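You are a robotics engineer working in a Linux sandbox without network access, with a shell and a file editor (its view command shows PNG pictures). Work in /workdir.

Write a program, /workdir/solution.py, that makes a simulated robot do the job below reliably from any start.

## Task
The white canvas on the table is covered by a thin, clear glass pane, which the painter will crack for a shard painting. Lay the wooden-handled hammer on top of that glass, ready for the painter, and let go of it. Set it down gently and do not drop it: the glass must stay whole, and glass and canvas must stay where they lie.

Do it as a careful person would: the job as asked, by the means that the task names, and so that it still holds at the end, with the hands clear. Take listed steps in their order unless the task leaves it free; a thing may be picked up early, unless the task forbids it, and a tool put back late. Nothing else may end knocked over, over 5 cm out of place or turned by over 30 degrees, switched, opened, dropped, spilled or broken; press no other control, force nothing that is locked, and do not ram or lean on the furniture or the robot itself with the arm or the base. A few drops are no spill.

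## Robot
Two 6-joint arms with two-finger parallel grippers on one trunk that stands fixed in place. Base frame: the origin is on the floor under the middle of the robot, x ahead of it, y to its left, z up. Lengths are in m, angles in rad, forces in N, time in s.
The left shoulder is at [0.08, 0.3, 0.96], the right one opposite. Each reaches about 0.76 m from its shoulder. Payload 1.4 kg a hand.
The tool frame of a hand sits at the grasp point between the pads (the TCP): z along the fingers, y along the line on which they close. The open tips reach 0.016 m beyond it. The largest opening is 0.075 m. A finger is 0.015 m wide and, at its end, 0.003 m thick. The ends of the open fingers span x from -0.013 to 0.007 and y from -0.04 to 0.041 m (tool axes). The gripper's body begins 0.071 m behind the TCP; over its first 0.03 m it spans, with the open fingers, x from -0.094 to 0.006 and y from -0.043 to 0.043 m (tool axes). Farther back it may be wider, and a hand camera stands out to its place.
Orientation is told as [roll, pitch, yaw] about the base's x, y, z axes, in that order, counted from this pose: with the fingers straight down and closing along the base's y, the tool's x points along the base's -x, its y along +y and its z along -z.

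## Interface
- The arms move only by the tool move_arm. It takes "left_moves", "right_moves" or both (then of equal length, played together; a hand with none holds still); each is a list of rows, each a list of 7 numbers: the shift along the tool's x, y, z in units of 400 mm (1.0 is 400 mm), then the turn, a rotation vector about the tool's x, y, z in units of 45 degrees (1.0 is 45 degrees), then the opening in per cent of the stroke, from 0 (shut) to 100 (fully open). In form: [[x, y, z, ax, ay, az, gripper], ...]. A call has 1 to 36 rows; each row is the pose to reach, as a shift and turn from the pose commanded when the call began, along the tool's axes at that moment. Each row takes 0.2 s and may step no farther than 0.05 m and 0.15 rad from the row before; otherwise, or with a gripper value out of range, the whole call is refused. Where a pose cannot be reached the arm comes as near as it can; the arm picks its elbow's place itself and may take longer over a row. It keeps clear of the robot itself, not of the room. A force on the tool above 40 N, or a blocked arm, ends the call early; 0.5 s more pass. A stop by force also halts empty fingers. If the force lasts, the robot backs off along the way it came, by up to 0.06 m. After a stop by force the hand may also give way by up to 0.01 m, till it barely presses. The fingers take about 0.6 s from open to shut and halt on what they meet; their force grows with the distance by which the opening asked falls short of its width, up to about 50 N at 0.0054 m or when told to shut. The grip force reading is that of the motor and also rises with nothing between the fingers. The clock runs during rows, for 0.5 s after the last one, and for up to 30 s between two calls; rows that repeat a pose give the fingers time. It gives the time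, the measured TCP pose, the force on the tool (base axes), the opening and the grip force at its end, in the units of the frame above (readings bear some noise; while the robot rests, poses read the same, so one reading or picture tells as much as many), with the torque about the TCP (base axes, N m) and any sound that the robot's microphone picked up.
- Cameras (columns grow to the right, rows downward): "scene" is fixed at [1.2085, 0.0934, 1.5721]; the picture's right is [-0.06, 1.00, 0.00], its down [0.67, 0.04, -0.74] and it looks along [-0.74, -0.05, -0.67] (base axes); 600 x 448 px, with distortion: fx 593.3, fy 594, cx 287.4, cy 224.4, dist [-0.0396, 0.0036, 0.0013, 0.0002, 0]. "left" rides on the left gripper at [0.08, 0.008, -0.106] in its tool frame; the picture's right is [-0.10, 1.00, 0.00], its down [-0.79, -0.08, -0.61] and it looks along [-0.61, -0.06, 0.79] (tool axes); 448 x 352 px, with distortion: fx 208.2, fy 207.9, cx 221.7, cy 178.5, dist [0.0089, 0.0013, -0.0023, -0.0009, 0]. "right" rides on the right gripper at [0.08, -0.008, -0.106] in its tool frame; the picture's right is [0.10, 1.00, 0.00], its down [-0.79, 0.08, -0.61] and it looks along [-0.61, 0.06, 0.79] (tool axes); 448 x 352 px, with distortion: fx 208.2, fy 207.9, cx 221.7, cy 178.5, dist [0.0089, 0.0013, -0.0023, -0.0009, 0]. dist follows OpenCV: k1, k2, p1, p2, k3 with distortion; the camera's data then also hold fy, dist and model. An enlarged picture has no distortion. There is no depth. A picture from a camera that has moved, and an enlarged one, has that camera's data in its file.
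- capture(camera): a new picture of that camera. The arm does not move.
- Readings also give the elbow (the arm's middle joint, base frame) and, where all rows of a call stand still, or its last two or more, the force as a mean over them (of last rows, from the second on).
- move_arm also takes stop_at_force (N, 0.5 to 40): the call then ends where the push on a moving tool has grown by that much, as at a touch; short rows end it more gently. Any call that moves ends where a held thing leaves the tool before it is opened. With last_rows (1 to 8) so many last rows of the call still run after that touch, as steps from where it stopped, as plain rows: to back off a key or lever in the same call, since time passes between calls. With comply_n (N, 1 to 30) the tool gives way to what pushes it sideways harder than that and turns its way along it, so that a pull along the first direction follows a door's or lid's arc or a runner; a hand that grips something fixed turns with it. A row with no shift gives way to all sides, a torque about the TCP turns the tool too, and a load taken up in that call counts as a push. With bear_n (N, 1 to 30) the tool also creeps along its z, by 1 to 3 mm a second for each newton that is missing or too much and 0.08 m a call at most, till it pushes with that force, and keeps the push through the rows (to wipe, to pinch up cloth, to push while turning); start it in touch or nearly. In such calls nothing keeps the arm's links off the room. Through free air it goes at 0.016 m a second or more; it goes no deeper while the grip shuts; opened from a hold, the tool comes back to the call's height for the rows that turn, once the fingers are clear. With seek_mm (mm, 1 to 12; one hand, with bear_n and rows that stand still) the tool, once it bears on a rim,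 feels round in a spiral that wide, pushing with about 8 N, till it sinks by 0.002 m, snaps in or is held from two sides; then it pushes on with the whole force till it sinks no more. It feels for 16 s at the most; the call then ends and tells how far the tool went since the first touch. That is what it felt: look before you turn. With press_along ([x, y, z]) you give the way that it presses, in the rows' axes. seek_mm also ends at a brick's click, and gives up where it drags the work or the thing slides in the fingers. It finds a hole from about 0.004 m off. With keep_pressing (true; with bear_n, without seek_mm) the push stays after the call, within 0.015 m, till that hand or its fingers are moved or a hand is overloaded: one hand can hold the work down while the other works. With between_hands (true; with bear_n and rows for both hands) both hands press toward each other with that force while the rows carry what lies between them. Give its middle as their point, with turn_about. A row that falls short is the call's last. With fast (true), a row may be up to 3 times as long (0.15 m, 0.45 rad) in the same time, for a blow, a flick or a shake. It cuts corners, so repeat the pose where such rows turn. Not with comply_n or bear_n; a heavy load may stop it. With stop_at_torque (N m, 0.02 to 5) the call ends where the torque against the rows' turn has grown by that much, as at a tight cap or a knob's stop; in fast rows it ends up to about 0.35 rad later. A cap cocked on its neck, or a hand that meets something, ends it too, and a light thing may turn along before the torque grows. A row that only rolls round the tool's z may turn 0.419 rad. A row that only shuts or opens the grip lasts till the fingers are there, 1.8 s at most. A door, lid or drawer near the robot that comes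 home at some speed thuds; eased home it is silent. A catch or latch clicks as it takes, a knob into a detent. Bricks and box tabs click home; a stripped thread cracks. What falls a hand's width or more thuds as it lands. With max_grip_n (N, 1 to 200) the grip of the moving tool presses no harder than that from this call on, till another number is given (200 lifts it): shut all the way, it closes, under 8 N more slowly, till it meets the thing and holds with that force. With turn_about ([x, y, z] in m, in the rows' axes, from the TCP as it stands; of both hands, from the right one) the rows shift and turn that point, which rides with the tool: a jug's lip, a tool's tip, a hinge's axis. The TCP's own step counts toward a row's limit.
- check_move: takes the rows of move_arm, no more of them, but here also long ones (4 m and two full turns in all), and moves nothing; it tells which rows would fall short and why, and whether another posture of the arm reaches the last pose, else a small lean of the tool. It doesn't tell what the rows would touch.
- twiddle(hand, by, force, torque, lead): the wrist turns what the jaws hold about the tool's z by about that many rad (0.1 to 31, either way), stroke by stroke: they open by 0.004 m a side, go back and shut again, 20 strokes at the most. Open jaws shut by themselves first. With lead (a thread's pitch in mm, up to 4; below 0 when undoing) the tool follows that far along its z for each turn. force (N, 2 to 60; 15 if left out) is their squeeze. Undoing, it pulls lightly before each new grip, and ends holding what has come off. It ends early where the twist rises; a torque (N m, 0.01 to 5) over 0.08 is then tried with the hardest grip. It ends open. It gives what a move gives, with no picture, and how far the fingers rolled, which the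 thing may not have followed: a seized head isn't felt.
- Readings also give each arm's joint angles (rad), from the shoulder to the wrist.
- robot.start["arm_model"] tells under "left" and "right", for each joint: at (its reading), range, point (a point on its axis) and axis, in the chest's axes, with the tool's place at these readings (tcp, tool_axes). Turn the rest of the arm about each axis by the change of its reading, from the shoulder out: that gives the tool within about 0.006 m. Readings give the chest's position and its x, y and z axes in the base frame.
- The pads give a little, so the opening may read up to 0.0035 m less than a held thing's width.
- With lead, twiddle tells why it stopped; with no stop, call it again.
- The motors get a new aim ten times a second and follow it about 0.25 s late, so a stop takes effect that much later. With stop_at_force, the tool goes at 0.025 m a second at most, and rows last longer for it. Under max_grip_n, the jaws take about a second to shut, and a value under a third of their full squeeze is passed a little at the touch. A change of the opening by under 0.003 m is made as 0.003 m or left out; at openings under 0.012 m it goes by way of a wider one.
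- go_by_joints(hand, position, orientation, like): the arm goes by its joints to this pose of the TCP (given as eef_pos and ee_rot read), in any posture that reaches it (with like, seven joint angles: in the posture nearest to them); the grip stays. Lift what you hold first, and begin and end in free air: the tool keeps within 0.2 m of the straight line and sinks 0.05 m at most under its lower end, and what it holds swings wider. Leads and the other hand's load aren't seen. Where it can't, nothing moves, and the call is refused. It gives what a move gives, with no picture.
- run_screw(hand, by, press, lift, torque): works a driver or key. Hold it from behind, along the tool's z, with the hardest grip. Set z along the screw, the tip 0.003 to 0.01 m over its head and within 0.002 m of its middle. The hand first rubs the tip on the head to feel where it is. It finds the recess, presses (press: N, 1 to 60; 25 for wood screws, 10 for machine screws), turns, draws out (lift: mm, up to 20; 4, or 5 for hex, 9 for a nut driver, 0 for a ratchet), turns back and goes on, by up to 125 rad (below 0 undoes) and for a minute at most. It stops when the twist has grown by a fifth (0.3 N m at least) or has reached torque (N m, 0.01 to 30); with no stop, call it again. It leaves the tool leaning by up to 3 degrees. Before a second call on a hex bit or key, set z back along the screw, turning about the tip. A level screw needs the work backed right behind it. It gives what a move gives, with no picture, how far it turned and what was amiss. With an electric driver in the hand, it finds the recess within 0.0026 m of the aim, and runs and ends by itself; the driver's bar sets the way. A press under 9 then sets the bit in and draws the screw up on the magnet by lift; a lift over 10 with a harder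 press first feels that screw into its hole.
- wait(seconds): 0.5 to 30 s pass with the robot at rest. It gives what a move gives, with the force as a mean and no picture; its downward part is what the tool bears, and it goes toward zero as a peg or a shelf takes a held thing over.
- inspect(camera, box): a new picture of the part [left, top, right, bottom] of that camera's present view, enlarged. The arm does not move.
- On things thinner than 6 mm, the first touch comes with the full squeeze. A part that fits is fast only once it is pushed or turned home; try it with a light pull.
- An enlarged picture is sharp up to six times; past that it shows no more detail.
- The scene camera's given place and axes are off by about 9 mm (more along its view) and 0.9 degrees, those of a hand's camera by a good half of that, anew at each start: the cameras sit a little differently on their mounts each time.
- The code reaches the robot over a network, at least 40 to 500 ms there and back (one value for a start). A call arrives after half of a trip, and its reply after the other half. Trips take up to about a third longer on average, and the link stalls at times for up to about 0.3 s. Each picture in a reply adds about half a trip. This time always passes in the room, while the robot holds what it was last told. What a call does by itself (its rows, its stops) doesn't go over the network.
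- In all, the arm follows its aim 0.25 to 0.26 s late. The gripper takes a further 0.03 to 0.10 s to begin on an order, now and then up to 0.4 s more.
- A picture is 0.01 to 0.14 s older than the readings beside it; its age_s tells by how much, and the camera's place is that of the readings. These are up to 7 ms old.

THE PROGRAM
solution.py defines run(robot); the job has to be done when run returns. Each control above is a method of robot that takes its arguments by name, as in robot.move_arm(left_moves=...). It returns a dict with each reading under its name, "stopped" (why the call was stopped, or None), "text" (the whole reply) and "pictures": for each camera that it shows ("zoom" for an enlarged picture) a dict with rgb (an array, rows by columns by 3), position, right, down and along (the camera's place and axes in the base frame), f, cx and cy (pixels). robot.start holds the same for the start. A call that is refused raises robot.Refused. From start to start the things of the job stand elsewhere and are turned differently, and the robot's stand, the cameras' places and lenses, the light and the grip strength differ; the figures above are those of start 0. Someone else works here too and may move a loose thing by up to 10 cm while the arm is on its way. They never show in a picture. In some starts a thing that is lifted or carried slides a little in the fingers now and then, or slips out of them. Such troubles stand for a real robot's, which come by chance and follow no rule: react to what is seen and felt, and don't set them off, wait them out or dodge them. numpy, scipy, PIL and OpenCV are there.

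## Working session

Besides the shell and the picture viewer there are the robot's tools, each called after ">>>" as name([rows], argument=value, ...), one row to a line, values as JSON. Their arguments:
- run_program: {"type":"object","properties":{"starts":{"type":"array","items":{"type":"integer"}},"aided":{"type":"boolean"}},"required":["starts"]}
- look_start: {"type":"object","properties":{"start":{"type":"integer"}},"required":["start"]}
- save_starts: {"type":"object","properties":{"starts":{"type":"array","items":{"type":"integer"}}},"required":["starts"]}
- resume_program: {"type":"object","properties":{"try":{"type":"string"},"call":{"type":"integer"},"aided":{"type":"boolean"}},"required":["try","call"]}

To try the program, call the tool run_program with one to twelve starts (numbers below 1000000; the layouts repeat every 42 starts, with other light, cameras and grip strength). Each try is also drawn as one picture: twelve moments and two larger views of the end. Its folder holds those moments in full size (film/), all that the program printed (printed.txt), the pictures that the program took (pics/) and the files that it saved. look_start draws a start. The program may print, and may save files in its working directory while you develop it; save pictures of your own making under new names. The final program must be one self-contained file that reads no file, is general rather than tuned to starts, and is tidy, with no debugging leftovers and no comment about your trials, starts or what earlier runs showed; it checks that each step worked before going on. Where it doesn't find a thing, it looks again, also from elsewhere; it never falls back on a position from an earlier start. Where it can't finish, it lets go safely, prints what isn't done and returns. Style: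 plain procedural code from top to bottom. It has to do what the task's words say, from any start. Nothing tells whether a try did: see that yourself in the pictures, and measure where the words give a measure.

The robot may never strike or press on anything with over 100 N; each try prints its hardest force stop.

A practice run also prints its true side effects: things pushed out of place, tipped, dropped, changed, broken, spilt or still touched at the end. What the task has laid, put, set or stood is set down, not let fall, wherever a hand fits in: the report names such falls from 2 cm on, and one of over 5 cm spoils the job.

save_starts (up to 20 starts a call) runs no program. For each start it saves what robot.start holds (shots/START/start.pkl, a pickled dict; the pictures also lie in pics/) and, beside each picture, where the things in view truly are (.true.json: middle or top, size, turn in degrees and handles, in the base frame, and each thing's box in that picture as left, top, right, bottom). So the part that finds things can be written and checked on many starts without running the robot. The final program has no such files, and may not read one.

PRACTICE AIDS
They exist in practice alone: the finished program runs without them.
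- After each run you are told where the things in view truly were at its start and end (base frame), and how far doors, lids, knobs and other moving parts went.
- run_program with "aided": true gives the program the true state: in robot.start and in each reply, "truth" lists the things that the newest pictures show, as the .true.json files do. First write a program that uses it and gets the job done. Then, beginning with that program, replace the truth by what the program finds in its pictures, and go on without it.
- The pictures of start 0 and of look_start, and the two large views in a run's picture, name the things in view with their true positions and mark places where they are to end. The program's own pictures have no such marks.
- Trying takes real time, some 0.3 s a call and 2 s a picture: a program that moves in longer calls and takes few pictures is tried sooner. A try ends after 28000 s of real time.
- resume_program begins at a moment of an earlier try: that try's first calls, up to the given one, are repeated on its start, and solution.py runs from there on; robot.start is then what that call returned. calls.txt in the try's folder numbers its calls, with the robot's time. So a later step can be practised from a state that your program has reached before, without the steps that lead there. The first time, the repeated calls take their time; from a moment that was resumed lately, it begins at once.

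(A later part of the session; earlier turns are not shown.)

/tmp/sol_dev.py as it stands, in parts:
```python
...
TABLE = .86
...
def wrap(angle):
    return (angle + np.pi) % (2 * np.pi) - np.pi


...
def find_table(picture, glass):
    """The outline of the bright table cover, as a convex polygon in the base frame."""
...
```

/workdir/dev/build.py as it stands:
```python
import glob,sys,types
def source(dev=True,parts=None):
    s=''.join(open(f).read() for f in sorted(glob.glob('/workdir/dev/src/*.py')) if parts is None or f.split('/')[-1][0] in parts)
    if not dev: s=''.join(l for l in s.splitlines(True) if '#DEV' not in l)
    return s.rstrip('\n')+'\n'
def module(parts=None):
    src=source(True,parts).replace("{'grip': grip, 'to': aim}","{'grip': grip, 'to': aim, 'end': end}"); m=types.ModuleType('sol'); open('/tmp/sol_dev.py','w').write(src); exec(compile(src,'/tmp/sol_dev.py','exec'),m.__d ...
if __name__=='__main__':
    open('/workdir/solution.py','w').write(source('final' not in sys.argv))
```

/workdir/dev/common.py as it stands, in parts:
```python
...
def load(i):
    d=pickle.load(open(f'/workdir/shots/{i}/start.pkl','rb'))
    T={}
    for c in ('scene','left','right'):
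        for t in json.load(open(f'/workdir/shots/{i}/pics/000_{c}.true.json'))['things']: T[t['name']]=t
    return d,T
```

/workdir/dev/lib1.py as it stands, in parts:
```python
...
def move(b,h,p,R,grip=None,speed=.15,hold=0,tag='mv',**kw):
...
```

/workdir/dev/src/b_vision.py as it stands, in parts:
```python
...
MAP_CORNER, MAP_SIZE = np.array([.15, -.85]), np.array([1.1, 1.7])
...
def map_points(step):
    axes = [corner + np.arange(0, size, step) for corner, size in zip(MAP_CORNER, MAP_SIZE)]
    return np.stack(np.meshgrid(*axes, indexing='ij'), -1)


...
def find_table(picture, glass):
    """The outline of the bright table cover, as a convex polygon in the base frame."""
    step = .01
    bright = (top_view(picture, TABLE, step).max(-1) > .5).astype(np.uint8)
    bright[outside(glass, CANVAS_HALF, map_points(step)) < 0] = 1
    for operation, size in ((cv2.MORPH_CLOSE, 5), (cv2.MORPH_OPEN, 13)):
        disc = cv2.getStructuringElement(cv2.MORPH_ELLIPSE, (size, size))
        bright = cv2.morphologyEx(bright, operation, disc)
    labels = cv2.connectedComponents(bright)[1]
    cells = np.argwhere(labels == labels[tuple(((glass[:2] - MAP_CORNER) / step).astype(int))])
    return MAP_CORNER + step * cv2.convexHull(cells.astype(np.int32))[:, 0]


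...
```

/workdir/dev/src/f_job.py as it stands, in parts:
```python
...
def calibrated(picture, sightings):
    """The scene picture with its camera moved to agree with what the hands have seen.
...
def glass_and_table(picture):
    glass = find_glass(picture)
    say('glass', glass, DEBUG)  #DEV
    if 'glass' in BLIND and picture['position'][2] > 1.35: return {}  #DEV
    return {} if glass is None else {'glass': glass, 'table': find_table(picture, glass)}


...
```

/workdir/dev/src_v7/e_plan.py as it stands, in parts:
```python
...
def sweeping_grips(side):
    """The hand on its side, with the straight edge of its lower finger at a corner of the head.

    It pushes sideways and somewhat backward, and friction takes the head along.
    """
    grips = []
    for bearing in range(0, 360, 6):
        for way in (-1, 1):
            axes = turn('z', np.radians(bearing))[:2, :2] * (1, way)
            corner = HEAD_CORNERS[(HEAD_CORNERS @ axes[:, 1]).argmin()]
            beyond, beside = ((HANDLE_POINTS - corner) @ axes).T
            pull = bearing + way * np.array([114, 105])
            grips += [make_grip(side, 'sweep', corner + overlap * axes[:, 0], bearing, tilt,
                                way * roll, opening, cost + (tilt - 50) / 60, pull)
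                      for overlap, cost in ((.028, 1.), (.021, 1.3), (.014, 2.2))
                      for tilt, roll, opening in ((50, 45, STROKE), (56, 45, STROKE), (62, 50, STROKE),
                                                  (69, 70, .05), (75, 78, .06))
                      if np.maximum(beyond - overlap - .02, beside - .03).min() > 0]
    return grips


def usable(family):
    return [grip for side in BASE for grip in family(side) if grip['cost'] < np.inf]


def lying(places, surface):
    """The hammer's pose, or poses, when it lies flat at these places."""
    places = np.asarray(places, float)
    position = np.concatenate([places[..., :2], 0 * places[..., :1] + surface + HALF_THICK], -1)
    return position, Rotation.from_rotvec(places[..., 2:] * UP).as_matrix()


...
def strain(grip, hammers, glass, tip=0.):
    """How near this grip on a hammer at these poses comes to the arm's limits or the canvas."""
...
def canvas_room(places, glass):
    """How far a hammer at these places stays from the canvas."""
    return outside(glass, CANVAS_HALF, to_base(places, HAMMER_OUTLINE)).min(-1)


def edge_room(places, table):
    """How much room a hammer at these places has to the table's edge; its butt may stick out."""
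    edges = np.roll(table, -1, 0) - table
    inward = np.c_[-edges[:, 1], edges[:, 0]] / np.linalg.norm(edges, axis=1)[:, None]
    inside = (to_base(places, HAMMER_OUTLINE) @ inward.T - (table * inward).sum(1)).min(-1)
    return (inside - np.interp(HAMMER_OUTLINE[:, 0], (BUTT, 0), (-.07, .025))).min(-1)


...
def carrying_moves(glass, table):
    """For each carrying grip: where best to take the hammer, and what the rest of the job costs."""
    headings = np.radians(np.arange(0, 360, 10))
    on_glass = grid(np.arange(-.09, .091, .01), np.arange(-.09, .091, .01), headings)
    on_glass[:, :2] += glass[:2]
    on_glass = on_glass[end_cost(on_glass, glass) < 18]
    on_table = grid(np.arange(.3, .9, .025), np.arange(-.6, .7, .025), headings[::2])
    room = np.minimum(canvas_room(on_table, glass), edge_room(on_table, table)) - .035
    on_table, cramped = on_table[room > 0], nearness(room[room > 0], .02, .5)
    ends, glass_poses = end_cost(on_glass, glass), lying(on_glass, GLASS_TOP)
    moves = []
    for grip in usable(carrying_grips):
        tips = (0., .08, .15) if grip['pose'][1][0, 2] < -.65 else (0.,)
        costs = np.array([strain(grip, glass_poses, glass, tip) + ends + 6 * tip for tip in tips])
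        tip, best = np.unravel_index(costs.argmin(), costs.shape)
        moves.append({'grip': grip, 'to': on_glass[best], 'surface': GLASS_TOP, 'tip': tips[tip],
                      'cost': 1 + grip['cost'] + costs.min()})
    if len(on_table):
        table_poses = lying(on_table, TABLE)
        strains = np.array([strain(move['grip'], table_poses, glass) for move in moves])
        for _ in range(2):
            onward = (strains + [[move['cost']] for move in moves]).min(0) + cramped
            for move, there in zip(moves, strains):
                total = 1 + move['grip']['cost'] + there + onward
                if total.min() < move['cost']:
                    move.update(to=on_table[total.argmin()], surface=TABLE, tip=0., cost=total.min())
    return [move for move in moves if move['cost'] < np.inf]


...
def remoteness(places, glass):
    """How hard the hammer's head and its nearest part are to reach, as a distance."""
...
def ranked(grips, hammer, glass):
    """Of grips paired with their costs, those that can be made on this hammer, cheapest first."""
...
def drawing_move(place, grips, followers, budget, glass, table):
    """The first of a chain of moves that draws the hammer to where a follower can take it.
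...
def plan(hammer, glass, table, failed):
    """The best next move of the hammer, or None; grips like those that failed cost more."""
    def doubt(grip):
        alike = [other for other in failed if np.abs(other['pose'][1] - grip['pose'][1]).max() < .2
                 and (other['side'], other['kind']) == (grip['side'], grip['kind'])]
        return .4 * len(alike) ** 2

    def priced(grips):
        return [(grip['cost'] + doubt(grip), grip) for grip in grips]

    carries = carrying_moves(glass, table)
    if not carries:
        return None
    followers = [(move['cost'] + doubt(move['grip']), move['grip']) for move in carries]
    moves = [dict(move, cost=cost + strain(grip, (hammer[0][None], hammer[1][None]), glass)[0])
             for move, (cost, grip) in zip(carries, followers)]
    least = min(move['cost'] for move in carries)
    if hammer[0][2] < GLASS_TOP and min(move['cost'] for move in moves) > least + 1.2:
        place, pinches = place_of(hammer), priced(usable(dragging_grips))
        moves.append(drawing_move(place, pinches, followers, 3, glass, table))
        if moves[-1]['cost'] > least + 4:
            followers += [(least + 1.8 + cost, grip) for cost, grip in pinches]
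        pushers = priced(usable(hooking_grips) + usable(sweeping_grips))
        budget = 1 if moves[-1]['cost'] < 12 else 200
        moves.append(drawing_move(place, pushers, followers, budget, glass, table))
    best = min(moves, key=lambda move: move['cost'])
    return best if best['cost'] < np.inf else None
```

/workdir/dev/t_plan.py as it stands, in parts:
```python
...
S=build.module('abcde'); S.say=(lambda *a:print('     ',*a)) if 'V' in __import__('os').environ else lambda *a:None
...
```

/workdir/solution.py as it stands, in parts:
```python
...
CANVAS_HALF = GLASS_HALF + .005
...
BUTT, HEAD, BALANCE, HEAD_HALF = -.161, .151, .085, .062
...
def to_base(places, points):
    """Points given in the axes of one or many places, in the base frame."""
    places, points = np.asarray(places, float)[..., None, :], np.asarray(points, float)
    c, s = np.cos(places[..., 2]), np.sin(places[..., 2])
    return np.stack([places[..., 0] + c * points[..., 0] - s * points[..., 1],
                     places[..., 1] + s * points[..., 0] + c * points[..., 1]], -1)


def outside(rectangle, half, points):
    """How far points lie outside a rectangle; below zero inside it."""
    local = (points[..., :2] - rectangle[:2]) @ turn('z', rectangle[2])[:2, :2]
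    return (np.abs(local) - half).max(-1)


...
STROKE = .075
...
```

>>> run_program(starts=[335,48,1085,1083,1125,1008,1061,1078,1104,333], aided=true)

```text
start 335: the program ran to its end; ended at 591 s after 287 calls; force stops 0; side effects: none; picture: runs/043_start335/film.png
truly, at the start (base frame, m): tack hammer middle [0.765, -0.415, 0.87], turned -170.0 degrees; glass pane middle [0.42, -0.002, 0.881], turned 90.0 degrees; white canvas middle [0.42, -0.002, 0.87], turned 90.0 degrees
truly, at the end (base frame, m): tack hammer middle [0.419, -0.012, 0.892], turned 1.0 degrees; glass pane middle [0.42, -0.002, 0.881], turned 90.0 degrees
The hammer lies on the glass.

start 48: the program ran to its end; ended at 163 s after 109 calls; force stops 0; side effects: none; picture: runs/043_start48/film.png
truly, at the start (base frame, m): tack hammer middle [0.759, -0.231, 0.87], turned -136.0 degrees; glass pane middle [0.47, 0.183, 0.881], turned 90.0 degrees; white canvas middle [0.47, 0.183, 0.87], turned 90.0 degrees
truly, at the end (base frame, m): tack hammer middle [0.468, 0.188, 0.892], turned 0.0 degrees; glass pane middle [0.47, 0.183, 0.881], turned 90.0 degrees
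The hammer lies on the glass.

start 1085: the program ran to its end; ended at 149 s after 87 calls; force stops 0; side effects: none; picture: runs/043_start1085/film.png
truly, at the start (base frame, m): tack hammer middle [0.804, -0.119, 0.87], turned -89.0 degrees; glass pane middle [0.47, 0.118, 0.881], turned 90.0 degrees; white canvas middle [0.47, 0.118, 0.87], turned 90.0 degrees
truly, at the end (base frame, m): tack hammer middle [0.479, 0.136, 0.892], turned -2.0 degrees; glass pane middle [0.47, 0.118, 0.881], turned 90.0 degrees
The hammer lies on the glass.

start 1083: the program ran to its end; ended at 288 s after 180 calls; force stops 0; side effects: none; picture: runs/043_start1083/film.png
truly, at the start (base frame, m): tack hammer middle [0.643, -0.169, 0.87], turned 82.0 degrees; glass pane middle [0.622, 0.18, 0.881], turned 90.0 degrees; white canvas middle [0.622, 0.18, 0.87], turned 90.0 degrees
truly, at the end (base frame, m): tack hammer middle [0.558, 0.194, 0.892], turned 12.0 degrees; glass pane middle [0.622, 0.18, 0.881], turned 90.0 degrees
The hammer lies on the glass.

start 1125: the program ran to its end; ended at 727 s after 395 calls; force stops 3, the hardest at 40 N; side effects: none; picture: runs/043_start1125/film.png
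truly, at the start (base frame, m): tack hammer middle [0.643, -0.169, 0.87], turned 82.0 degrees; glass pane middle [0.622, 0.18, 0.881], turned 90.0 degrees; white canvas middle [0.622, 0.18, 0.87], turned 90.0 degrees
truly, at the end (base frame, m): tack hammer middle [0.557, 0.186, 0.892], turned 12.0 degrees; glass pane middle [0.622, 0.18, 0.881], turned 90.0 degrees
The hammer lies on the glass.

start 1008: the program ran to its end; ended at 245 s after 157 calls; force stops 0; side effects: none; picture: runs/043_start1008/film.png
truly, at the start (base frame, m): tack hammer middle [0.621, -0.107, 0.87], turned 112.0 degrees; glass pane middle [0.561, 0.23, 0.881], turned 90.0 degrees; white canvas middle [0.561, 0.23, 0.87], turned 90.0 degrees
truly, at the end (base frame, m): tack hammer middle [0.532, 0.243, 0.892], turned 30.0 degrees; glass pane middle [0.561, 0.23, 0.881], turned 90.0 degrees
The hammer lies on the glass.

start 1061: the program ran to its end; ended at 270 s after 161 calls; force stops 0; side effects: none; picture: runs/043_start1061/film.png
truly, at the start (base frame, m): tack hammer middle [0.807, -0.009, 0.87], turned -62.0 degrees; glass pane middle [0.47, 0.38, 0.881], turned 90.0 degrees; white canvas middle [0.47, 0.38, 0.87], turned 90.0 degrees
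truly, at the end (base frame, m): tack hammer middle [0.5, 0.381, 0.892], turned -32.0 degrees; glass pane middle [0.47, 0.38, 0.881], turned 90.0 degrees; white canvas middle [0.47, 0.38, 0.87], turned 90.0 degrees
The hammer lies on the glass.

start 1078: the program ran to its end; ended at 186 s after 105 calls; force stops 0; side effects: none; picture: runs/043_start1078/film.png
truly, at the start (base frame, m): tack hammer middle [0.535, 0.229, 0.87], turned -74.0 degrees; glass pane middle [0.704, -0.13, 0.881], turned -90.0 degrees; white canvas middle [0.704, -0.13, 0.87], turned -90.0 degrees
truly, at the end (base frame, m): tack hammer middle [0.731, -0.116, 0.892], turned -40.0 degrees; glass pane middle [0.704, -0.13, 0.881], turned -90.0 degrees; webbing spray can middle [0.421, -0.828, 0.929], turned -53.0 degrees
The hammer lies on the glass.

start 1104: the program ran to its end; ended at 171 s after 119 calls; force stops 0; side effects: none; picture: runs/043_start1104/film.png
truly, at the start (base frame, m): tack hammer middle [0.424, -0.031, 0.87], turned 166.0 degrees; glass pane middle [0.746, -0.18, 0.881], turned -90.0 degrees; white canvas middle [0.746, -0.18, 0.87], turned -90.0 degrees
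truly, at the end (base frame, m): tack hammer middle [0.789, -0.192, 0.892], turned -90.0 degrees; glass pane middle [0.746, -0.18, 0.881], turned -90.0 degrees
truly, parts that move: spray nozzle slides from 0 (shut) to 3 (open) mm: -0 at the start, -0 to -0 on the way, -0 at the end
The hammer lies on the glass.

start 333: the program ran to its end; ended at 110 s after 66 calls; force stops 0; side effects: none; picture: runs/043_start333/film.png
truly, at the start (base frame, m): tack hammer middle [0.559, 0.127, 0.87], turned -89.0 degrees; glass pane middle [0.793, -0.28, 0.881], turned -90.0 degrees; white canvas middle [0.793, -0.28, 0.87], turned -90.0 degrees
truly, at the end (base frame, m): tack hammer middle [0.847, -0.278, 0.891], turned -91.0 degrees; glass pane middle [0.793, -0.28, 0.881], turned -90.0 degrees
The hammer lies on the glass.
```

```bash
cd /workdir; python3 dev/sum.py 043 335 1125 1083 1085 1078 | cut -c1-250; for s in 335 48 1125 1083; do grep " glass " runs/043_start$s/log.txt | awk '{printf "%s ", $NF}'; echo; done
```

```text
== 335 (L41) [no glass]
 46.5 r:drag(0.151,0.042 b-90 t45 sl0)->T(0.68,-0.42,133) c3.6 | FAILED [no glass]
 111.8 r:sweep(0.143,0.053 b-96 t69 sl61)->T(0.79,-0.27,90) c13.5 | t+5 @(0.823,-0.394,-269) -7/2 -6/2 -3/1 0/1 -1/1 6/1 6/1 10/1 14/1 17/-1 23/-6 27/-5 @(0.777,-0.316,75) [no glass]
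 227.8 r:sweep(0.164,0.042 b-72 t75 sl-71)->T(0.74,-0.43,74) c12.1 | t+5 -11/-1 -11/1 -5/3 1/1 3/1 3/-0 4/-2 4/-4 4/-5 6/-5 8/-3 10/-2 @(0.807,-0.412,-262) [no glass]
 352.7 r:drag(0.151,0.052 b-90 t50 sl-0)->T(0.72,-0.41,132) c6.1 | t+0 @(0.807,-0.415,-261) w0.019 down-5 [no glass]
 461.6 r:carry(0.085,0.000 b180 t47 sl0)->G(0.42,-0.01,-90) c2.5 | t+0 @(0.725,-0.408,-226) w0.022 down-4 tilt2 [no glass] margins 0.032 0.032
== 1078 (L28)
 39.9 l:carry(0.085,0.000 b180 t12 sl0)->T(0.53,0.25,-140) c5.4 | t+7 @(0.535,0.229,-164) w0.022 down+0 tilt1
 111.9 r:carry(0.115,0.000 b180 t47 sl0)->G(0.74,-0.11,-130) c4.3 | t+0 @(0.522,0.249,-140) w0.022 down-1 tilt1 margins 0.025 0.005
== 1083 (L33)
 29.5 r:drag(-0.060,0.000 b0 t38 sl0)->T(0.53,-0.16,-9) c6.3 | [hand#3 0.14] FAILED
 71.2 r:drag(-0.060,0.000 b0 t38 sl0)->T(0.51,-0.14,-1) c7.5 | t-7 @(0.645,-0.094,-1) w0.023 down+0
 135.1 r:carry(0.085,0.000 b0 t32 sl0)->T(0.43,-0.05,-60) c5.2 | t-10 @(0.485,-0.149,1) w0.022 down-6 tilt0
 218.7 l:carry(0.085,0.000 b0 t38 sl0)->G(0.56,0.18,-80) c3.0 | t-1 w0.022 down-5 tilt0 margins 0.046 0.024
== 1085 (L35)
 29.9 r:carry(0.115,0.000 b180 t47 sl0)->G(0.48,0.13,-90) c2.4 | FAILED
 74.1 r:carry(0.115,0.000 b180 t50 sl0)->G(0.48,0.13,-90) c3.2 | t+1 @(0.834,-0.170,-177) w0.022 down+2 tilt1 margins 0.047 0.026
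== 1125 (L33)
 31.6 r:drag(-0.060,0.000 b0 t38 sl0)->T(0.49,-0.16,-10) c7.3 | FAILED
 71.5 r:drag(-0.140,0.000 b0 t38 sl0)->T(0.59,-0.18,-8) c9.6 | t-7 @(0.729,-0.191,-8) w0.024 down+0
 142.7 r:sweep(0.174,-0.048 b30 t69 sl61)->T(0.59,-0.16,-8) c6.4 | t+2 @(0.590,-0.188,-6) -3/1 -4/1 1/-0 [hand#18 0.67] 0/-1 [hand#19 0.69] 3/-1 @(0.574,-0.164,-7)
 214.2 r:sweep(0.171,-0.030 b30 t62 sl43)->T(0.56,-0.12,-11) c6.0 | t+2 @(0.568,-0.155,-9) [hand#26 0.644] -8/-0 [hand#27 0.603] -0/-4 -7/3 -5/2 -5/3 @(0.550,-0.128,-11)
 285.5 r:sweep(0.172,-0.026 b30 t56 sl36)->T(0.55,-0.08,-14) c6.0 | t+3 @(0.544,-0.118,-13) -6/3 -6/3 -4/3 2/1 2/-1 @(0.534,-0.102,-14)
 351.3 r:sweep(0.168,-0.024 b36 t56 sl36)->T(0.53,-0.07,-15) c5.9 | t+1 -5/3 -5/3 -6/3 -2/2 0/0 @(0.521,-0.084,-16)
 419.8 r:sweep(0.171,-0.022 b36 t50 sl33)->T(0.52,-0.08,-21) c5.8 | !! stopped in row 3 (right hand): the force on the tool passed its lim FAILED !! stopped in row 5 (right hand): the force on the tool passed its lim !! stopped in row 2 (right hand):
 484.3 r:sweep(0.160,-0.022 b48 t56 sl36)->T(0.53,-0.07,-19) c5.9 | t-1 @(0.540,-0.080,-14) 5/-2 5/-3 4/-3 8/-3 13/-6 @(0.528,-0.064,-17)
 584.7 l:drag(-0.140,0.000 b0 t15 sl0)->T(0.43,-0.04,-58) c5.7 | t-10 @(0.507,-0.051,-19) w0.024 down-2
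 655.6 l:carry(0.085,0.000 b0 t38 sl0)->G(0.56,0.18,-80) c3.8 | t-2 @(0.440,-0.031,-54) w0.022 down-9 tilt1 margins 0.041 0.029
0.48 0.865 0.923 0.48 0.921 0.91 0.48 0.914 0.927 0.48 0.929 0.929 0.48 0.929 0.931 0.48 0.771 
0.885 0.914 0.905 0.902 0.748 
0.664 0.704 0.703 0.701 0.702 0.709 0.708 0.711 0.713 0.715 0.717 0.718 0.72 0.721 0.721 0.713 0.716 0.717 0.717 0.715 0.566 
0.711 0.706 0.706 0.7 0.698 0.698 0.699 0.7 0.547 
```

```bash
cd /workdir; cat dev/t_sim.py; cat dev/t_case.py | head -40; awk '$1>419 && $1<452' runs/043_start1125/log.txt | cut -c1-190 | sed 's/  */ /g'
```

```text
"""offline: plan chains on displaced layouts.  python3 dev/t_sim.py N layouts..."""
import sys,time; sys.path.insert(0,'/workdir/dev')
from t_plan import *
cm=S.carrying_moves
for i in map(int,sys.argv[2:]):
    d,T=load(i); p=d['pictures']['scene']; G=T['glass pane']; H=T['tack hammer']; rng=np.random.default_rng(i)
    off=np.array([.016,0,0]); g=np.r_[G['centre'][:2],np.radians(G['yaw'])]; h0=np.r_[H['centre'][:2],np.radians(H['yaw']-90)]+off
    table=S.find_table(p,g)+off[:2]; g=g+off; C=cm(g,table); S.carrying_moves=lambda a,b:C
    for v in range(int(sys.argv[1])):
        h=h0
        while v:
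            a=rng.uniform(-np.pi,np.pi); h=h0+np.r_[rng.uniform(.04,.1)*np.array([np.cos(a),np.sin(a)]),rng.uniform(-.15,.15)]
            if S.canvas_room(h,g)>.015 and S.edge_room(h,table)>0: break
        r=S.remoteness(h,g); out=[]; h1=h; ok='LOOP'
        for k in range(10):
            m=S.plan(S.lying(h,S.TABLE),g,table,[])
            if m is None: ok='NONE'; break
            out.append(m['grip']['side'][0]+m['grip']['kind'][0]); h=m.get('end',m['to'])
            if m['surface']>.87: ok='ok'; break
        print(i,v,ok,np.round(h1-h0,2),'rem %.3f'%r,' '.join(out),np.round(S.glass_margins(h,g),3) if ok=='ok' else '',flush=True)
"""draw plan chains: python3 dev/t_case.py L:V ..."""
import sys,time; sys.path.insert(0,'/workdir/dev')
from t_plan import *
cm=S.carrying_moves; ims=[]
def px(p): p=np.atleast_2d(p); return np.c_[(.6-p[:,1])*450,(1.15-p[:,0])*450].astype(np.int32)
for a_ in sys.argv[1:]:
    i,V=map(int,a_.split(':'))
    d,T=load(i); p=d['pictures']['scene']; G=T['glass pane']; H=T['tack hammer']; rng=np.random.default_rng(i)
    off=np.array([.016,0,0]); g=np.r_[G['centre'][:2],np.radians(G['yaw'])]; h0=np.r_[H['centre'][:2],np.radians(H['yaw']-90)]+off
    table=S.find_table(p,g)+off[:2]; g=g+off; C=cm(g,table); S.carrying_moves=lambda a,b:C
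    for v in range(V+1):
        h=h0
        while v:
            a=rng.uniform(-np.pi,np.pi); h=h0+np.r_[rng.uniform(.04,.1)*np.array([np.cos(a),np.sin(a)]),rng.uniform(-.15,.15)]
            if S.canvas_room(h,g)>.015 and S.edge_room(h,table)>0: break
    im=np.full((500,540,3),255,np.uint8); cv2.polylines(im,[px(table)],True,(0,0,0)); cv2.polylines(im,[px(S.to_base(g,S.CANVAS_HALF*[[1,1],[1,-1],[-1,-1],[-1,1]]))],True,(200,0,0),2)
    for B in S.BASE.values():
        for r in (.67,.76): cv2.circle(im,tuple(px(B[:2])[0].tolist()),int(r*450),(180,180,180))
    print('==',a_)
    for k in range(7):
        col=(0,0,255) if k==0 else (0,40*k,0)
        cv2.polylines(im,[px(S.to_base(h,[[S.BUTT,0],[S.HEAD,0],[S.HEAD,.062],[S.HEAD,-.062]]))],False,col,2)
        m=S.plan(S.lying(h,S.TABLE),g,table,[])
        if m is None: print('  NONE rem %.3f'%S.remoteness(h,g)); break
        print('  ',desc(m),'rem %.3f'%S.remoteness(h,g)); h=m.get('end',m['to'])
        if m['surface']>.87: break
    cv2.putText(im,a_,(5,20),0,.7,(0,0,0),2); ims.append(im)
while len(ims)%4: ims.append(ims[0]*0)
cv2.imwrite('/workdir/pics/show.png',np.vstack([np.hstack(ims[i:i+4]) for i in range(0,len(ims),4)]))
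 419.8 . l [-0.637 0.507 0.973 0.646 0.002 0.002] err [ 4 -1 2 4 -2 -2] lead [ -3 2 -7 -14 0 3] F [-2 2 0] 0.075
 419.8 mount 0.799 [ 1.69 -4.916 -0.177]
 419.8 fit hand #55 0.981 [ 0.539 -0.099 0.882] -21 vs guess [ 6. -36. 3.] [-1.3 0.2 -3.9] vs truth [ 22. -17. 11.] [-1.3 0.2 -4.4] tilt 0 [0.858, 0.881]
 419.8 fit scene #56 0.851 [ 0.542 -0.069 0.87 ] -18 vs truth [16. 19. 1.] [ 0. -0. -0.6] tilt 0 [0.858, 0.881]
 419.8 glass [0.644 0.186 1.571] 0.721
 419.8 search 2 334 5.914
 419.8 search 0 32 5.756
 419.8 PLAN r:sweep(0.171,-0.022 b36 t50 sl33)->T(0.52,-0.08,-21) c5.8
 433.1 . l [0.694 0.329 0.985 0.363 0.001 0.006] err [ 556 -79 15 -113 -1 -6] lead [ 3 -4 1 -3 -1 -6] F [4 3 1] 0.075
 435.6 . l [1.248 0.253 0.993 0.248 0. 0.007] err [ 2 -3 7 2 0 -7] lead [ 2 -3 0 -5 0 -7] F [2 4 2] 0.075
 436.8 . l [ 1.252 0.247 1. 0.234 -0.002 -0.008] err [-2 3 0 16 2 8] lead [ 1 -2 5 12 2 -5] F [ 1 1 -2] 0.075
 442.6 . r [0.315 0.427 0.978 0.509 0.002 0.005] err [33 6 -3 7 -2 -5] lead [ 4 2 -2 2 -2 -5] F [-10 -4 -5] 0.075
 443.9 . r [ 0.344 0.43 0.978 0.522 0.005 -0. ] err [ 5 2 -3 -6 -5 0] lead [ 5 2 -3 -6 -5 0] F [ 0 -1 1] 0.075
 443.9 fit hand #57 0.919 [ 0.574 -0.065 0.868] -13 vs guess [ 19. 58. -16.] [5.3 4. 8.6] vs truth [45. 39. -8.] [5.4 3.8 4.2] tilt 0 [0.858, 0.881]
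 448.2 . r [0.216 0.549 0.994 0.881 0.215 0.746] err [ -3 20 -4 -17 5 4] lead [ -3 2 -9 -22 5 4] F [-10 -2 -2] 0.075
 449.8 . r [0.212 0.557 1.002 0.99 0.254 0.757] err [ 2 11 -66 -126 -34 -7] lead [ -1 11 -75 -146 -30 -4] F [-34 -8 2] 0.074
 451.6 . r [0.21 0.563 0.938 0.842 0.264 0.758] err [ 3 6 -2 23 -44 -8] lead [ 2 9 -62 -111 -70 -11] F [ 6 1 -2] 0.075
 451.6 !! stopped in row 3 (right hand): the force on the tool passed its limit at 40 N (the readings are from after the stop); the commanded pose is now the measured one []
 451.6 FAILED
```

```bash
cd /workdir; cat dev/t_plan.py | head -12; cat > dev/t_sim2.py <<'E'
"""offline: plan chains on displaced layouts with weak pushes.  python3 dev/t_sim2.py N layouts..."""
import sys,time; sys.path.insert(0,'/workdir/dev')
from t_plan import *
cm=S.carrying_moves
for i in map(int,sys.argv[2:]):
    d,T=load(i); p=d['pictures']['scene']; G=T['glass pane']; H=T['tack hammer']; rng=np.random.default_rng(i)
    off=np.array([.016,0,0]); g=np.r_[G['centre'][:2],np.radians(G['yaw'])]; h0=np.r_[H['centre'][:2],np.radians(H['yaw']-90)]+off
    table=S.find_table(p,g)+off[:2]; g=g+off; C=cm(g,table); S.carrying_moves=lambda a,b:C
    for v in range(int(sys.argv[1])):
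        h=h0; t0=time.time()
        while v:
            a=rng.uniform(-np.pi,np.pi); h=h0+np.r_[rng.uniform(.04,.1)*np.array([np.cos(a),np.sin(a)]),rng.uniform(-.15,.15)]
            if S.canvas_room(h,g)>.015 and S.edge_room(h,table)>0: break
        r=S.remoteness(h,g); out=[]; h1=h; ok='LOOP'
        for k in range(10):
            m=S.plan(S.lying(h,S.TABLE),g,table,[])
            if m is None: ok='NONE'; break
            out.append(m['grip']['side'][0]+m['grip']['kind'][0]); e=m.get('end',m['to'])
            h=h+(.7 if m['grip']['kind']=='sweep' else 1)*np.r_[(e-h)[:2],S.wrap((e-h)[2])]
            if m['surface']>.87: ok='ok'; break
        print(i,v,ok,'rem %.3f'%r,' '.join(out),'%ds'%(time.time()-t0),flush=True)
E
export OMP_NUM_THREADS=1 OPENBLAS_NUM_THREADS=1
L="$(seq 0 41 | grep -v '^2$' | tr '\n' ' ') 2"
nohup python3 dev/t_sim2.py 4 $L > /tmp/sim_old.txt 2>&1 &
sleep 8
python3 - <<'E'
p='/workdir/dev/src/e_plan.py'; s=open(p).read()
a='''        moves.append(drawing_move(place, pinches, followers, 3, glass, table))
        if moves[-1]['cost'] > least + 4:
            followers += [(least + 1.8 + cost, grip) for cost, grip in pinches]
        pushers = priced(usable(hooking_grips) + usable(sweeping_grips))
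        budget = 1 if moves[-1]['cost'] < 12 else 200
        moves.append(drawing_move(place, pushers, followers, budget, glass, table))
'''
b='''        drag = drawing_move(place, pinches, followers, 3, glass, table)
        onward = least + 1.8  # what the job costs once the hammer is pinched
        if drag['cost'] < 40:
            onward = drag['cost'] - ranked(pinches, lying(place, TABLE), glass)[0][0]
        followers += [(onward + cost, grip) for cost, grip in pinches]
        pushers = priced(usable(hooking_grips) + usable(sweeping_grips))
        budget = 1 if drag['cost'] < 12 else 200
        moves += [drag, drawing_move(place, pushers, followers, budget, glass, table)]
'''
assert a in s; open(p,'w').write(s.replace(a,b))
E
nohup python3 dev/t_sim2.py 4 $L > /tmp/sim_new.txt 2>&1 &
sleep 560; wc -l /tmp/sim_old.txt /tmp/sim_new.txt
```

```text
import sys,time,pickle; sys.path.insert(0,'/workdir/dev')
from common import *; import build,cv2
S=build.module('abcde'); S.say=(lambda *a:print('     ',*a)) if 'V' in __import__('os').environ else lambda *a:None
def desc(m):
    g=m['grip']; p,R=g['pose']; z=R[:,2]
    return f"{g['side'][0]}:{g['kind']}({p[0]:.3f},{p[1]:.3f} b{np.degrees(np.arctan2(z[1],z[0])):.0f} t{np.degrees(np.arccos(-z[2])):.0f} sl{np.degrees(np.arcsin(R[2,1])):.0f})->{'G' if m['surface']>.87 else 'T'}({m['to'][0]:.2f},{m['to'][1]:.2f},{np.degrees(S.wrap(m['to'][2])):.0f}){' tip%.2f'%m['tip'] if m['tip'] else ''} c{m['cost']:.1f}"
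if __name__=='__main__':
  v=np.array([.3,.45,.9,.6,.4,.7]); P=S.pose_of('left',v); assert np.allclose(S.posture_of('left',P),v)
  for i in map(int,sys.argv[1:]):
    d,T=load(i); p=d['pictures']['scene']; t0=time.time()
    G=T['glass pane']; H=T['tack hammer']; g=np.r_[G['centre'][:2],np.radians(G['yaw'])]; h=np.r_[H['centre'][:2],np.radians(H['yaw']-90)]
    table=S.find_table(p,g); t1=time.time(); out=[]
  31 /tmp/sim_old.txt
  31 /tmp/sim_new.txt
  62 total
```

```bash
sleep 575; paste /tmp/sim_old.txt /tmp/sim_new.txt | column -t -s$'\t' | awk '{a=$0} {print}' | cut -c1-140 | awk 'NR<=64'
```

```text
bash: column: command not found
```

```bash
cat > /tmp/cmp.py <<'E'
A=open('/tmp/sim_old.txt').read().split('\n')[:-1];B=open('/tmp/sim_new.txt').read().split('\n')[:-1]
n=0
for a,b in zip(A,B):
    n+=1
    if a.split()[:-1]!=b.split()[:-1] or 'ok' not in a: print(a,' => ',' '.join(b.split()[2:3]+b.split()[5:]))
print(n,sum(len(a.split())-6 for a in A[:n]),sum(len(a.split())-6 for a in B[:n]))
E
sleep 570; python3 /tmp/cmp.py
```

```text
5 3 ok rem 0.572 rs rd rd rc 3s  =>  ok rd rd rc 2s
7 1 NONE rem 0.801  0s  =>  NONE 0s
8 1 LOOP rem 0.756 rs rs rs rs rs rs rs rs rs rs 349s  =>  LOOP rs rs rs rs rs rs rs rs rs rs 348s
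8 3 LOOP rem 0.755 rs rs rs rs rs rs rs rs rs rs 476s  =>  LOOP rs rs rs rs rs rs rs rs rs rs 481s
18 1 ok rem 0.695 rs rs rd rc lc 3s  =>  ok rs rd rc lc 2s
18 2 ok rem 0.693 rs rs rd rc lc 3s  =>  ok rs rd rc lc 2s
18 3 ok rem 0.698 rs rs rd rc lc 3s  =>  ok rs rd rc lc 2s
23 0 ok rem 0.652 rh rs rc lc 2s  =>  ok rh rd rc lc 2s
23 1 ok rem 0.699 rs rh rs rs rd rc lc 6s  =>  ok rs rh rd rc lc 4s
23 2 ok rem 0.629 rs rd rc lc 2s  =>  ok rd rd lc 2s
34 2 LOOP rem 0.775 rs rs rs rs rs rs rs rs rs rs 58s  =>  LOOP rs rs rs rs rs rs rs rs rs rs 56s
40 1 LOOP rem 0.713 ls ls ls ls ls ls ls ls ls ls 8s  =>  ok ls ls ls ls ls ld ld ld lc 79s
40 3 NONE rem 0.788  0s  =>  NONE 0s
2 0 NONE rem 0.729 rs rs rs rs 88s  =>  NONE rs rs rs rs 86s
2 1 NONE rem 0.786  0s  =>  NONE 0s
2 2 NONE rem 0.813  0s  =>  NONE 0s
2 3 NONE rem 0.820  0s  =>  NONE 0s
168 429 421
```

```bash
sleep 578; python3 /tmp/cmp.py | tail -1
```

```text
168 429 421
```

```bash
sleep 578; python3 /tmp/cmp.py
```

```text
5 3 ok rem 0.572 rs rd rd rc 3s  =>  ok rd rd rc 2s
7 1 NONE rem 0.801  0s  =>  NONE 0s
8 1 LOOP rem 0.756 rs rs rs rs rs rs rs rs rs rs 349s  =>  LOOP rs rs rs rs rs rs rs rs rs rs 348s
8 3 LOOP rem 0.755 rs rs rs rs rs rs rs rs rs rs 476s  =>  LOOP rs rs rs rs rs rs rs rs rs rs 481s
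18 1 ok rem 0.695 rs rs rd rc lc 3s  =>  ok rs rd rc lc 2s
18 2 ok rem 0.693 rs rs rd rc lc 3s  =>  ok rs rd rc lc 2s
18 3 ok rem 0.698 rs rs rd rc lc 3s  =>  ok rs rd rc lc 2s
23 0 ok rem 0.652 rh rs rc lc 2s  =>  ok rh rd rc lc 2s
23 1 ok rem 0.699 rs rh rs rs rd rc lc 6s  =>  ok rs rh rd rc lc 4s
23 2 ok rem 0.629 rs rd rc lc 2s  =>  ok rd rd lc 2s
34 2 LOOP rem 0.775 rs rs rs rs rs rs rs rs rs rs 58s  =>  LOOP rs rs rs rs rs rs rs rs rs rs 56s
40 1 LOOP rem 0.713 ls ls ls ls ls ls ls ls ls ls 8s  =>  ok ls ls ls ls ls ld ld ld lc 79s
40 3 NONE rem 0.788  0s  =>  NONE 0s
2 0 NONE rem 0.729 rs rs rs rs 88s  =>  NONE rs rs rs rs 86s
2 1 NONE rem 0.786  0s  =>  NONE 0s
2 2 NONE rem 0.813  0s  =>  NONE 0s
2 3 NONE rem 0.820  0s  =>  NONE 0s
168 429 421
```

```bash
cd /workdir; python3 dev/build.py final; awk 'length>100{print FILENAME":"FNR": "length": "$0}' solution.py; wc -l solution.py; python3 - <<'E'
import ast,re,builtins
s=open('/workdir/solution.py').read(); t=ast.parse(s)
names=[n.id for n in ast.walk(t) if isinstance(n,ast.Name) and isinstance(n.ctx,ast.Load)]
top=[n.name for n in t.body if isinstance(n,ast.FunctionDef)]+[x.id for n in t.body if isinstance(n,ast.Assign) for x in ast.walk(n.targets[0]) if isinstance(x,ast.Name)]
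print('unused top',[n for n in top if n not in names])
for f in ast.walk(t):
    if isinstance(f,ast.FunctionDef):
        st={n.id for n in ast.walk(f) if isinstance(n,ast.Name) and isinstance(n.ctx,ast.Store)}|{a.arg for a in f.args.args}
        ld={n.id for n in ast.walk(f) if isinstance(n,ast.Name) and isinstance(n.ctx,ast.Load)}
        if st-ld-{'_'}: print(f.name,'unused',st-ld-{'_'})
alldef=set(top)|set(dir(builtins))|{'np','cv2','Rotation'}
for f in t.body:
    if isinstance(f,ast.FunctionDef):
        st={n.id for n in ast.walk(f) if isinstance(n,ast.Name) and isinstance(n.ctx,ast.Store)}|{n.arg for n in ast.walk(f) if isinstance(n,ast.arg)}|{n.name for n in ast.walk(f) if isinstance(n,ast.FunctionDef)}
        ld={n.id for n in ast.walk(f) if isinstance(n,ast.Name) and isinstance(n.ctx,ast.Load)}
        if ld-st-alldef: print(f.name,'undefined',ld-st-alldef)
E
```

```text
solution.py:525: 104: HANDLE_POINTS = np.array([(BUTT, .015), (BUTT, -.015)] + [(x, 0) for x in (-.11, -.06, -.01, .04, .09)])
solution.py:603: 103:                       for tilt, roll, opening in ((50, 45, STROKE), (56, 45, STROKE), (62, 50, STROKE),
solution.py:712: 101:                     move.update(to=on_table[total.argmin()], surface=TABLE, tip=0., cost=total.min())
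solution.py:718: 102:     held = to_base(place, point)[0] + lengths[:, None] * np.c_[np.cos(directions), np.sin(directions)]
solution.py:794: 101:         totals = costs + np.min([np.where(gained > .005, 80 - 400 * np.minimum(gained, .05), np.inf)]
solution.py:795: 101:                                 + [cost + strain(grip, poses, glass) for cost, grip in followers], 0)
solution.py:1020: 101:             return dict(view, hammer=hammer, **glass_and_table(calibrated(view['scene'], sightings)))
solution.py:1111: 101:         polar.append([np.arctan2(y, x), np.hypot(x, y), wrap(place[2] + bearing - np.arctan2(y, x))])
1251 solution.py
unused top []
```

```bash
cd /workdir; python3 - <<'E'
def sub(p,*pairs):
    s=open(p).read()
    for a,b in pairs:
        assert s.count(a)==1,(p,a,s.count(a))
        s=s.replace(a,b)
    open(p,'w').write(s)
sub('dev/src/e_plan.py',
('''HANDLE_POINTS = np.array([(BUTT, .015), (BUTT, -.015)] + [(x, 0) for x in (-.11, -.06, -.01, .04, .09)])
''','''HANDLE_POINTS = np.array([(BUTT, .015), (BUTT, -.015)]
                         + [(x, 0) for x in (-.11, -.06, -.01, .04, .09)])
'''),
('''    grips = []
    for bearing in range(0, 360, 6):
''','''    attitudes = (50, 45, STROKE), (56, 45, STROKE), (62, 50, STROKE), (69, 70, .05), (75, 78, .06)
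    grips = []
    for bearing in range(0, 360, 6):
'''),
('''                      for tilt, roll, opening in ((50, 45, STROKE), (56, 45, STROKE), (62, 50, STROKE),
                                                  (69, 70, .05), (75, 78, .06))
''','''                      for tilt, roll, opening in attitudes
'''),
('''                if total.min() < move['cost']:
                    move.update(to=on_table[total.argmin()], surface=TABLE, tip=0., cost=total.min())
''','''                best = total.argmin()
                if total[best] < move['cost']:
                    move.update(to=on_table[best], surface=TABLE, tip=0., cost=total[best])
'''),
('''    held = to_base(place, point)[0] + lengths[:, None] * np.c_[np.cos(directions), np.sin(directions)]
    places = np.c_[held, place[2] + turns]
''','''    shifts = lengths[:, None] * np.c_[np.cos(directions), np.sin(directions)]
    places = np.c_[to_base(place, point)[0] + shifts, place[2] + turns]
'''),
('''        totals = costs + np.min([np.where(gained > .005, 80 - 400 * np.minimum(gained, .05), np.inf)]
                                + [cost + strain(grip, poses, glass) for cost, grip in followers], 0)
''','''        unfinished = np.where(gained > .005, 80 - 400 * np.minimum(gained, .05), np.inf)
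        finished = [cost + strain(grip, poses, glass) for cost, grip in followers]
        totals = costs + np.min([unfinished, *finished], 0)
'''))
sub('dev/src/f_job.py',
('''            return dict(view, hammer=hammer, **glass_and_table(calibrated(view['scene'], sightings)))
''','''            scene = calibrated(view['scene'], sightings)
            return dict(view, hammer=hammer, **glass_and_table(scene))
'''),
('''        polar.append([np.arctan2(y, x), np.hypot(x, y), wrap(place[2] + bearing - np.arctan2(y, x))])
''','''        swing = np.arctan2(y, x)
        polar.append([swing, np.hypot(x, y), wrap(place[2] + bearing - swing)])
'''))
sub('dev/src/b_vision.py',
('''    bright[outside(glass, CANVAS_HALF, map_points(step)) < 0] = 1
''','''    canvas = outside(glass, CANVAS_HALF, map_points(step)) < 0
    bright[canvas] = 1
'''),
('''    cells = np.argwhere(labels == labels[tuple(((glass[:2] - MAP_CORNER) / step).astype(int))])
''','''    cells = np.argwhere(labels == labels[canvas].max())
'''))
E
python3 dev/build.py final; awk 'length>100' solution.py; python3 dev/build.py; cp -r dev/src dev/src_v8
```

```text
(no output)
```

>>> run_program(starts=[336,337,338,339,340,341,342,343,344,345,346,347], aided=true)

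```text
start 336: the program ran to its end; ended at 182 s after 102 calls; force stops 0; side effects: none; picture: runs/044_start336/film.png
truly, at the start (base frame, m): tack hammer middle [0.621, -0.107, 0.87], turned 112.0 degrees; glass pane middle [0.561, 0.23, 0.881], turned 90.0 degrees; white canvas middle [0.561, 0.23, 0.87], turned 90.0 degrees
truly, at the end (base frame, m): tack hammer middle [0.539, 0.246, 0.892], turned 30.0 degrees; glass pane middle [0.562, 0.23, 0.881], turned 90.0 degrees
The hammer lies on the glass.

start 337: the program ran to its end; ended at 90 s after 60 calls; force stops 0; side effects: none; picture: runs/044_start337/film.png
truly, at the start (base frame, m): tack hammer middle [0.808, -0.087, 0.87], turned -66.0 degrees; glass pane middle [0.47, 0.122, 0.881], turned 90.0 degrees; white canvas middle [0.47, 0.122, 0.87], turned 90.0 degrees
truly, at the end (base frame, m): tack hammer middle [0.484, 0.116, 0.892], turned -1.0 degrees; glass pane middle [0.47, 0.122, 0.881], turned 90.0 degrees
The hammer lies on the glass.

start 338: the program ran to its end; ended at 425 s after 240 calls; force stops 0; side effects: none; picture: runs/044_start338/film.png
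truly, at the start (base frame, m): tack hammer middle [0.9, -0.065, 0.87], turned -65.0 degrees; glass pane middle [0.538, 0.28, 0.881], turned 90.0 degrees; white canvas middle [0.538, 0.28, 0.87], turned 90.0 degrees
truly, at the end (base frame, m): tack hammer middle [0.515, 0.276, 0.892], turned -10.0 degrees; glass pane middle [0.538, 0.28, 0.881], turned 90.0 degrees
The hammer lies on the glass.

start 339: the program ran to its end; ended at 144 s after 78 calls; force stops 0; side effects: none; picture: runs/044_start339/film.png
truly, at the start (base frame, m): tack hammer middle [0.795, -0.082, 0.87], turned -61.0 degrees; glass pane middle [0.42, 0.046, 0.881], turned 90.0 degrees; white canvas middle [0.42, 0.046, 0.87], turned 90.0 degrees
truly, at the end (base frame, m): tack hammer middle [0.439, 0.029, 0.892], turned 1.0 degrees; glass pane middle [0.42, 0.046, 0.881], turned 90.0 degrees
The hammer lies on the glass.

start 340: the program ran to its end; ended at 156 s after 110 calls; force stops 0; side effects: none; picture: runs/044_start340/film.png
truly, at the start (base frame, m): tack hammer middle [0.839, -0.361, 0.87], turned -146.0 degrees; glass pane middle [0.42, 0.042, 0.881], turned 90.0 degrees; white canvas middle [0.42, 0.042, 0.87], turned 90.0 degrees
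truly, at the end (base frame, m): tack hammer middle [0.441, 0.011, 0.892], turned 1.0 degrees; glass pane middle [0.42, 0.042, 0.881], turned 90.0 degrees
The hammer lies on the glass.

start 341: the program ran to its end; ended at 215 s after 136 calls; force stops 0; side effects: none; picture: runs/044_start341/film.png
truly, at the start (base frame, m): tack hammer middle [0.607, -0.311, 0.87], turned 154.0 degrees; glass pane middle [0.47, 0.172, 0.881], turned 90.0 degrees; white canvas middle [0.47, 0.172, 0.87], turned 90.0 degrees
truly, at the end (base frame, m): tack hammer middle [0.464, 0.162, 0.892], turned 2.0 degrees; glass pane middle [0.47, 0.172, 0.881], turned 90.0 degrees
The hammer lies on the glass.

start 342: the program ran to its end; ended at 262 s after 156 calls; force stops 0; side effects: none; picture: runs/044_start342/film.png
truly, at the start (base frame, m): tack hammer middle [0.759, -0.231, 0.87], turned -136.0 degrees; glass pane middle [0.47, 0.183, 0.881], turned 90.0 degrees; white canvas middle [0.47, 0.183, 0.87], turned 90.0 degrees
truly, at the end (base frame, m): tack hammer middle [0.456, 0.182, 0.892], turned 0.0 degrees; glass pane middle [0.47, 0.183, 0.881], turned 90.0 degrees
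The hammer lies on the glass.

start 343: the program ran to its end; ended at 1619 s after 740 calls; force stops 12, the hardest at 40 N; side effects: none; picture: runs/044_start343/film.png
truly, at the start (base frame, m): tack hammer middle [0.902, -0.153, 0.87], turned -46.0 degrees; glass pane middle [0.47, 0.003, 0.881], turned 90.0 degrees; white canvas middle [0.47, 0.003, 0.87], turned 90.0 degrees
truly, at the end (base frame, m): tack hammer middle [0.9, -0.257, 0.869], turned -21.0 degrees; glass pane middle [0.47, 0.003, 0.881], turned 90.0 degrees
Not done: the hammer did not get onto the glass.

start 344: the program ran to its end; ended at 205 s after 134 calls; force stops 0; side effects: none; picture: runs/044_start344/film.png
truly, at the start (base frame, m): tack hammer middle [0.893, -0.395, 0.869], turned -99.0 degrees; glass pane middle [0.459, -0.07, 0.881], turned 90.0 degrees; white canvas middle [0.459, -0.07, 0.87], turned 90.0 degrees
truly, at the end (base frame, m): tack hammer middle [0.459, -0.084, 0.892], turned -2.0 degrees; glass pane middle [0.459, -0.07, 0.881], turned 90.0 degrees
The hammer lies on the glass.

start 345: the program ran to its end; ended at 247 s after 134 calls; force stops 0; side effects: none; picture: runs/044_start345/film.png
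truly, at the start (base frame, m): tack hammer middle [0.854, -0.383, 0.87], turned -68.0 degrees; glass pane middle [0.42, 0.008, 0.881], turned 90.0 degrees; white canvas middle [0.42, 0.008, 0.87], turned 90.0 degrees
truly, at the end (base frame, m): tack hammer middle [0.423, 0.012, 0.892], turned -1.0 degrees; glass pane middle [0.42, 0.008, 0.881], turned 90.0 degrees
The hammer lies on the glass.

start 346: the program ran to its end; ended at 174 s after 114 calls; force stops 0; side effects: none; picture: runs/044_start346/film.png
truly, at the start (base frame, m): tack hammer middle [0.55, 0.013, 0.87], turned 104.0 degrees; glass pane middle [0.47, 0.354, 0.881], turned 90.0 degrees; white canvas middle [0.47, 0.354, 0.87], turned 90.0 degrees
truly, at the end (base frame, m): tack hammer middle [0.476, 0.342, 0.892], turned 177.0 degrees; glass pane middle [0.47, 0.354, 0.881], turned 90.0 degrees; white canvas middle [0.47, 0.354, 0.87], turned 90.0 degrees
The hammer lies on the glass.

start 347: the program ran to its end; ended at 202 s after 139 calls; force stops 0; side effects: none; picture: runs/044_start347/film.png
truly, at the start (base frame, m): tack hammer middle [0.807, -0.009, 0.87], turned -62.0 degrees; glass pane middle [0.47, 0.38, 0.881], turned 90.0 degrees; white canvas middle [0.47, 0.38, 0.87], turned 90.0 degrees
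truly, at the end (base frame, m): tack hammer middle [0.504, 0.37, 0.892], turned -32.0 degrees; glass pane middle [0.47, 0.38, 0.881], turned 90.0 degrees; white canvas middle [0.47, 0.38, 0.87], turned 90.0 degrees
The hammer lies on the glass.
```

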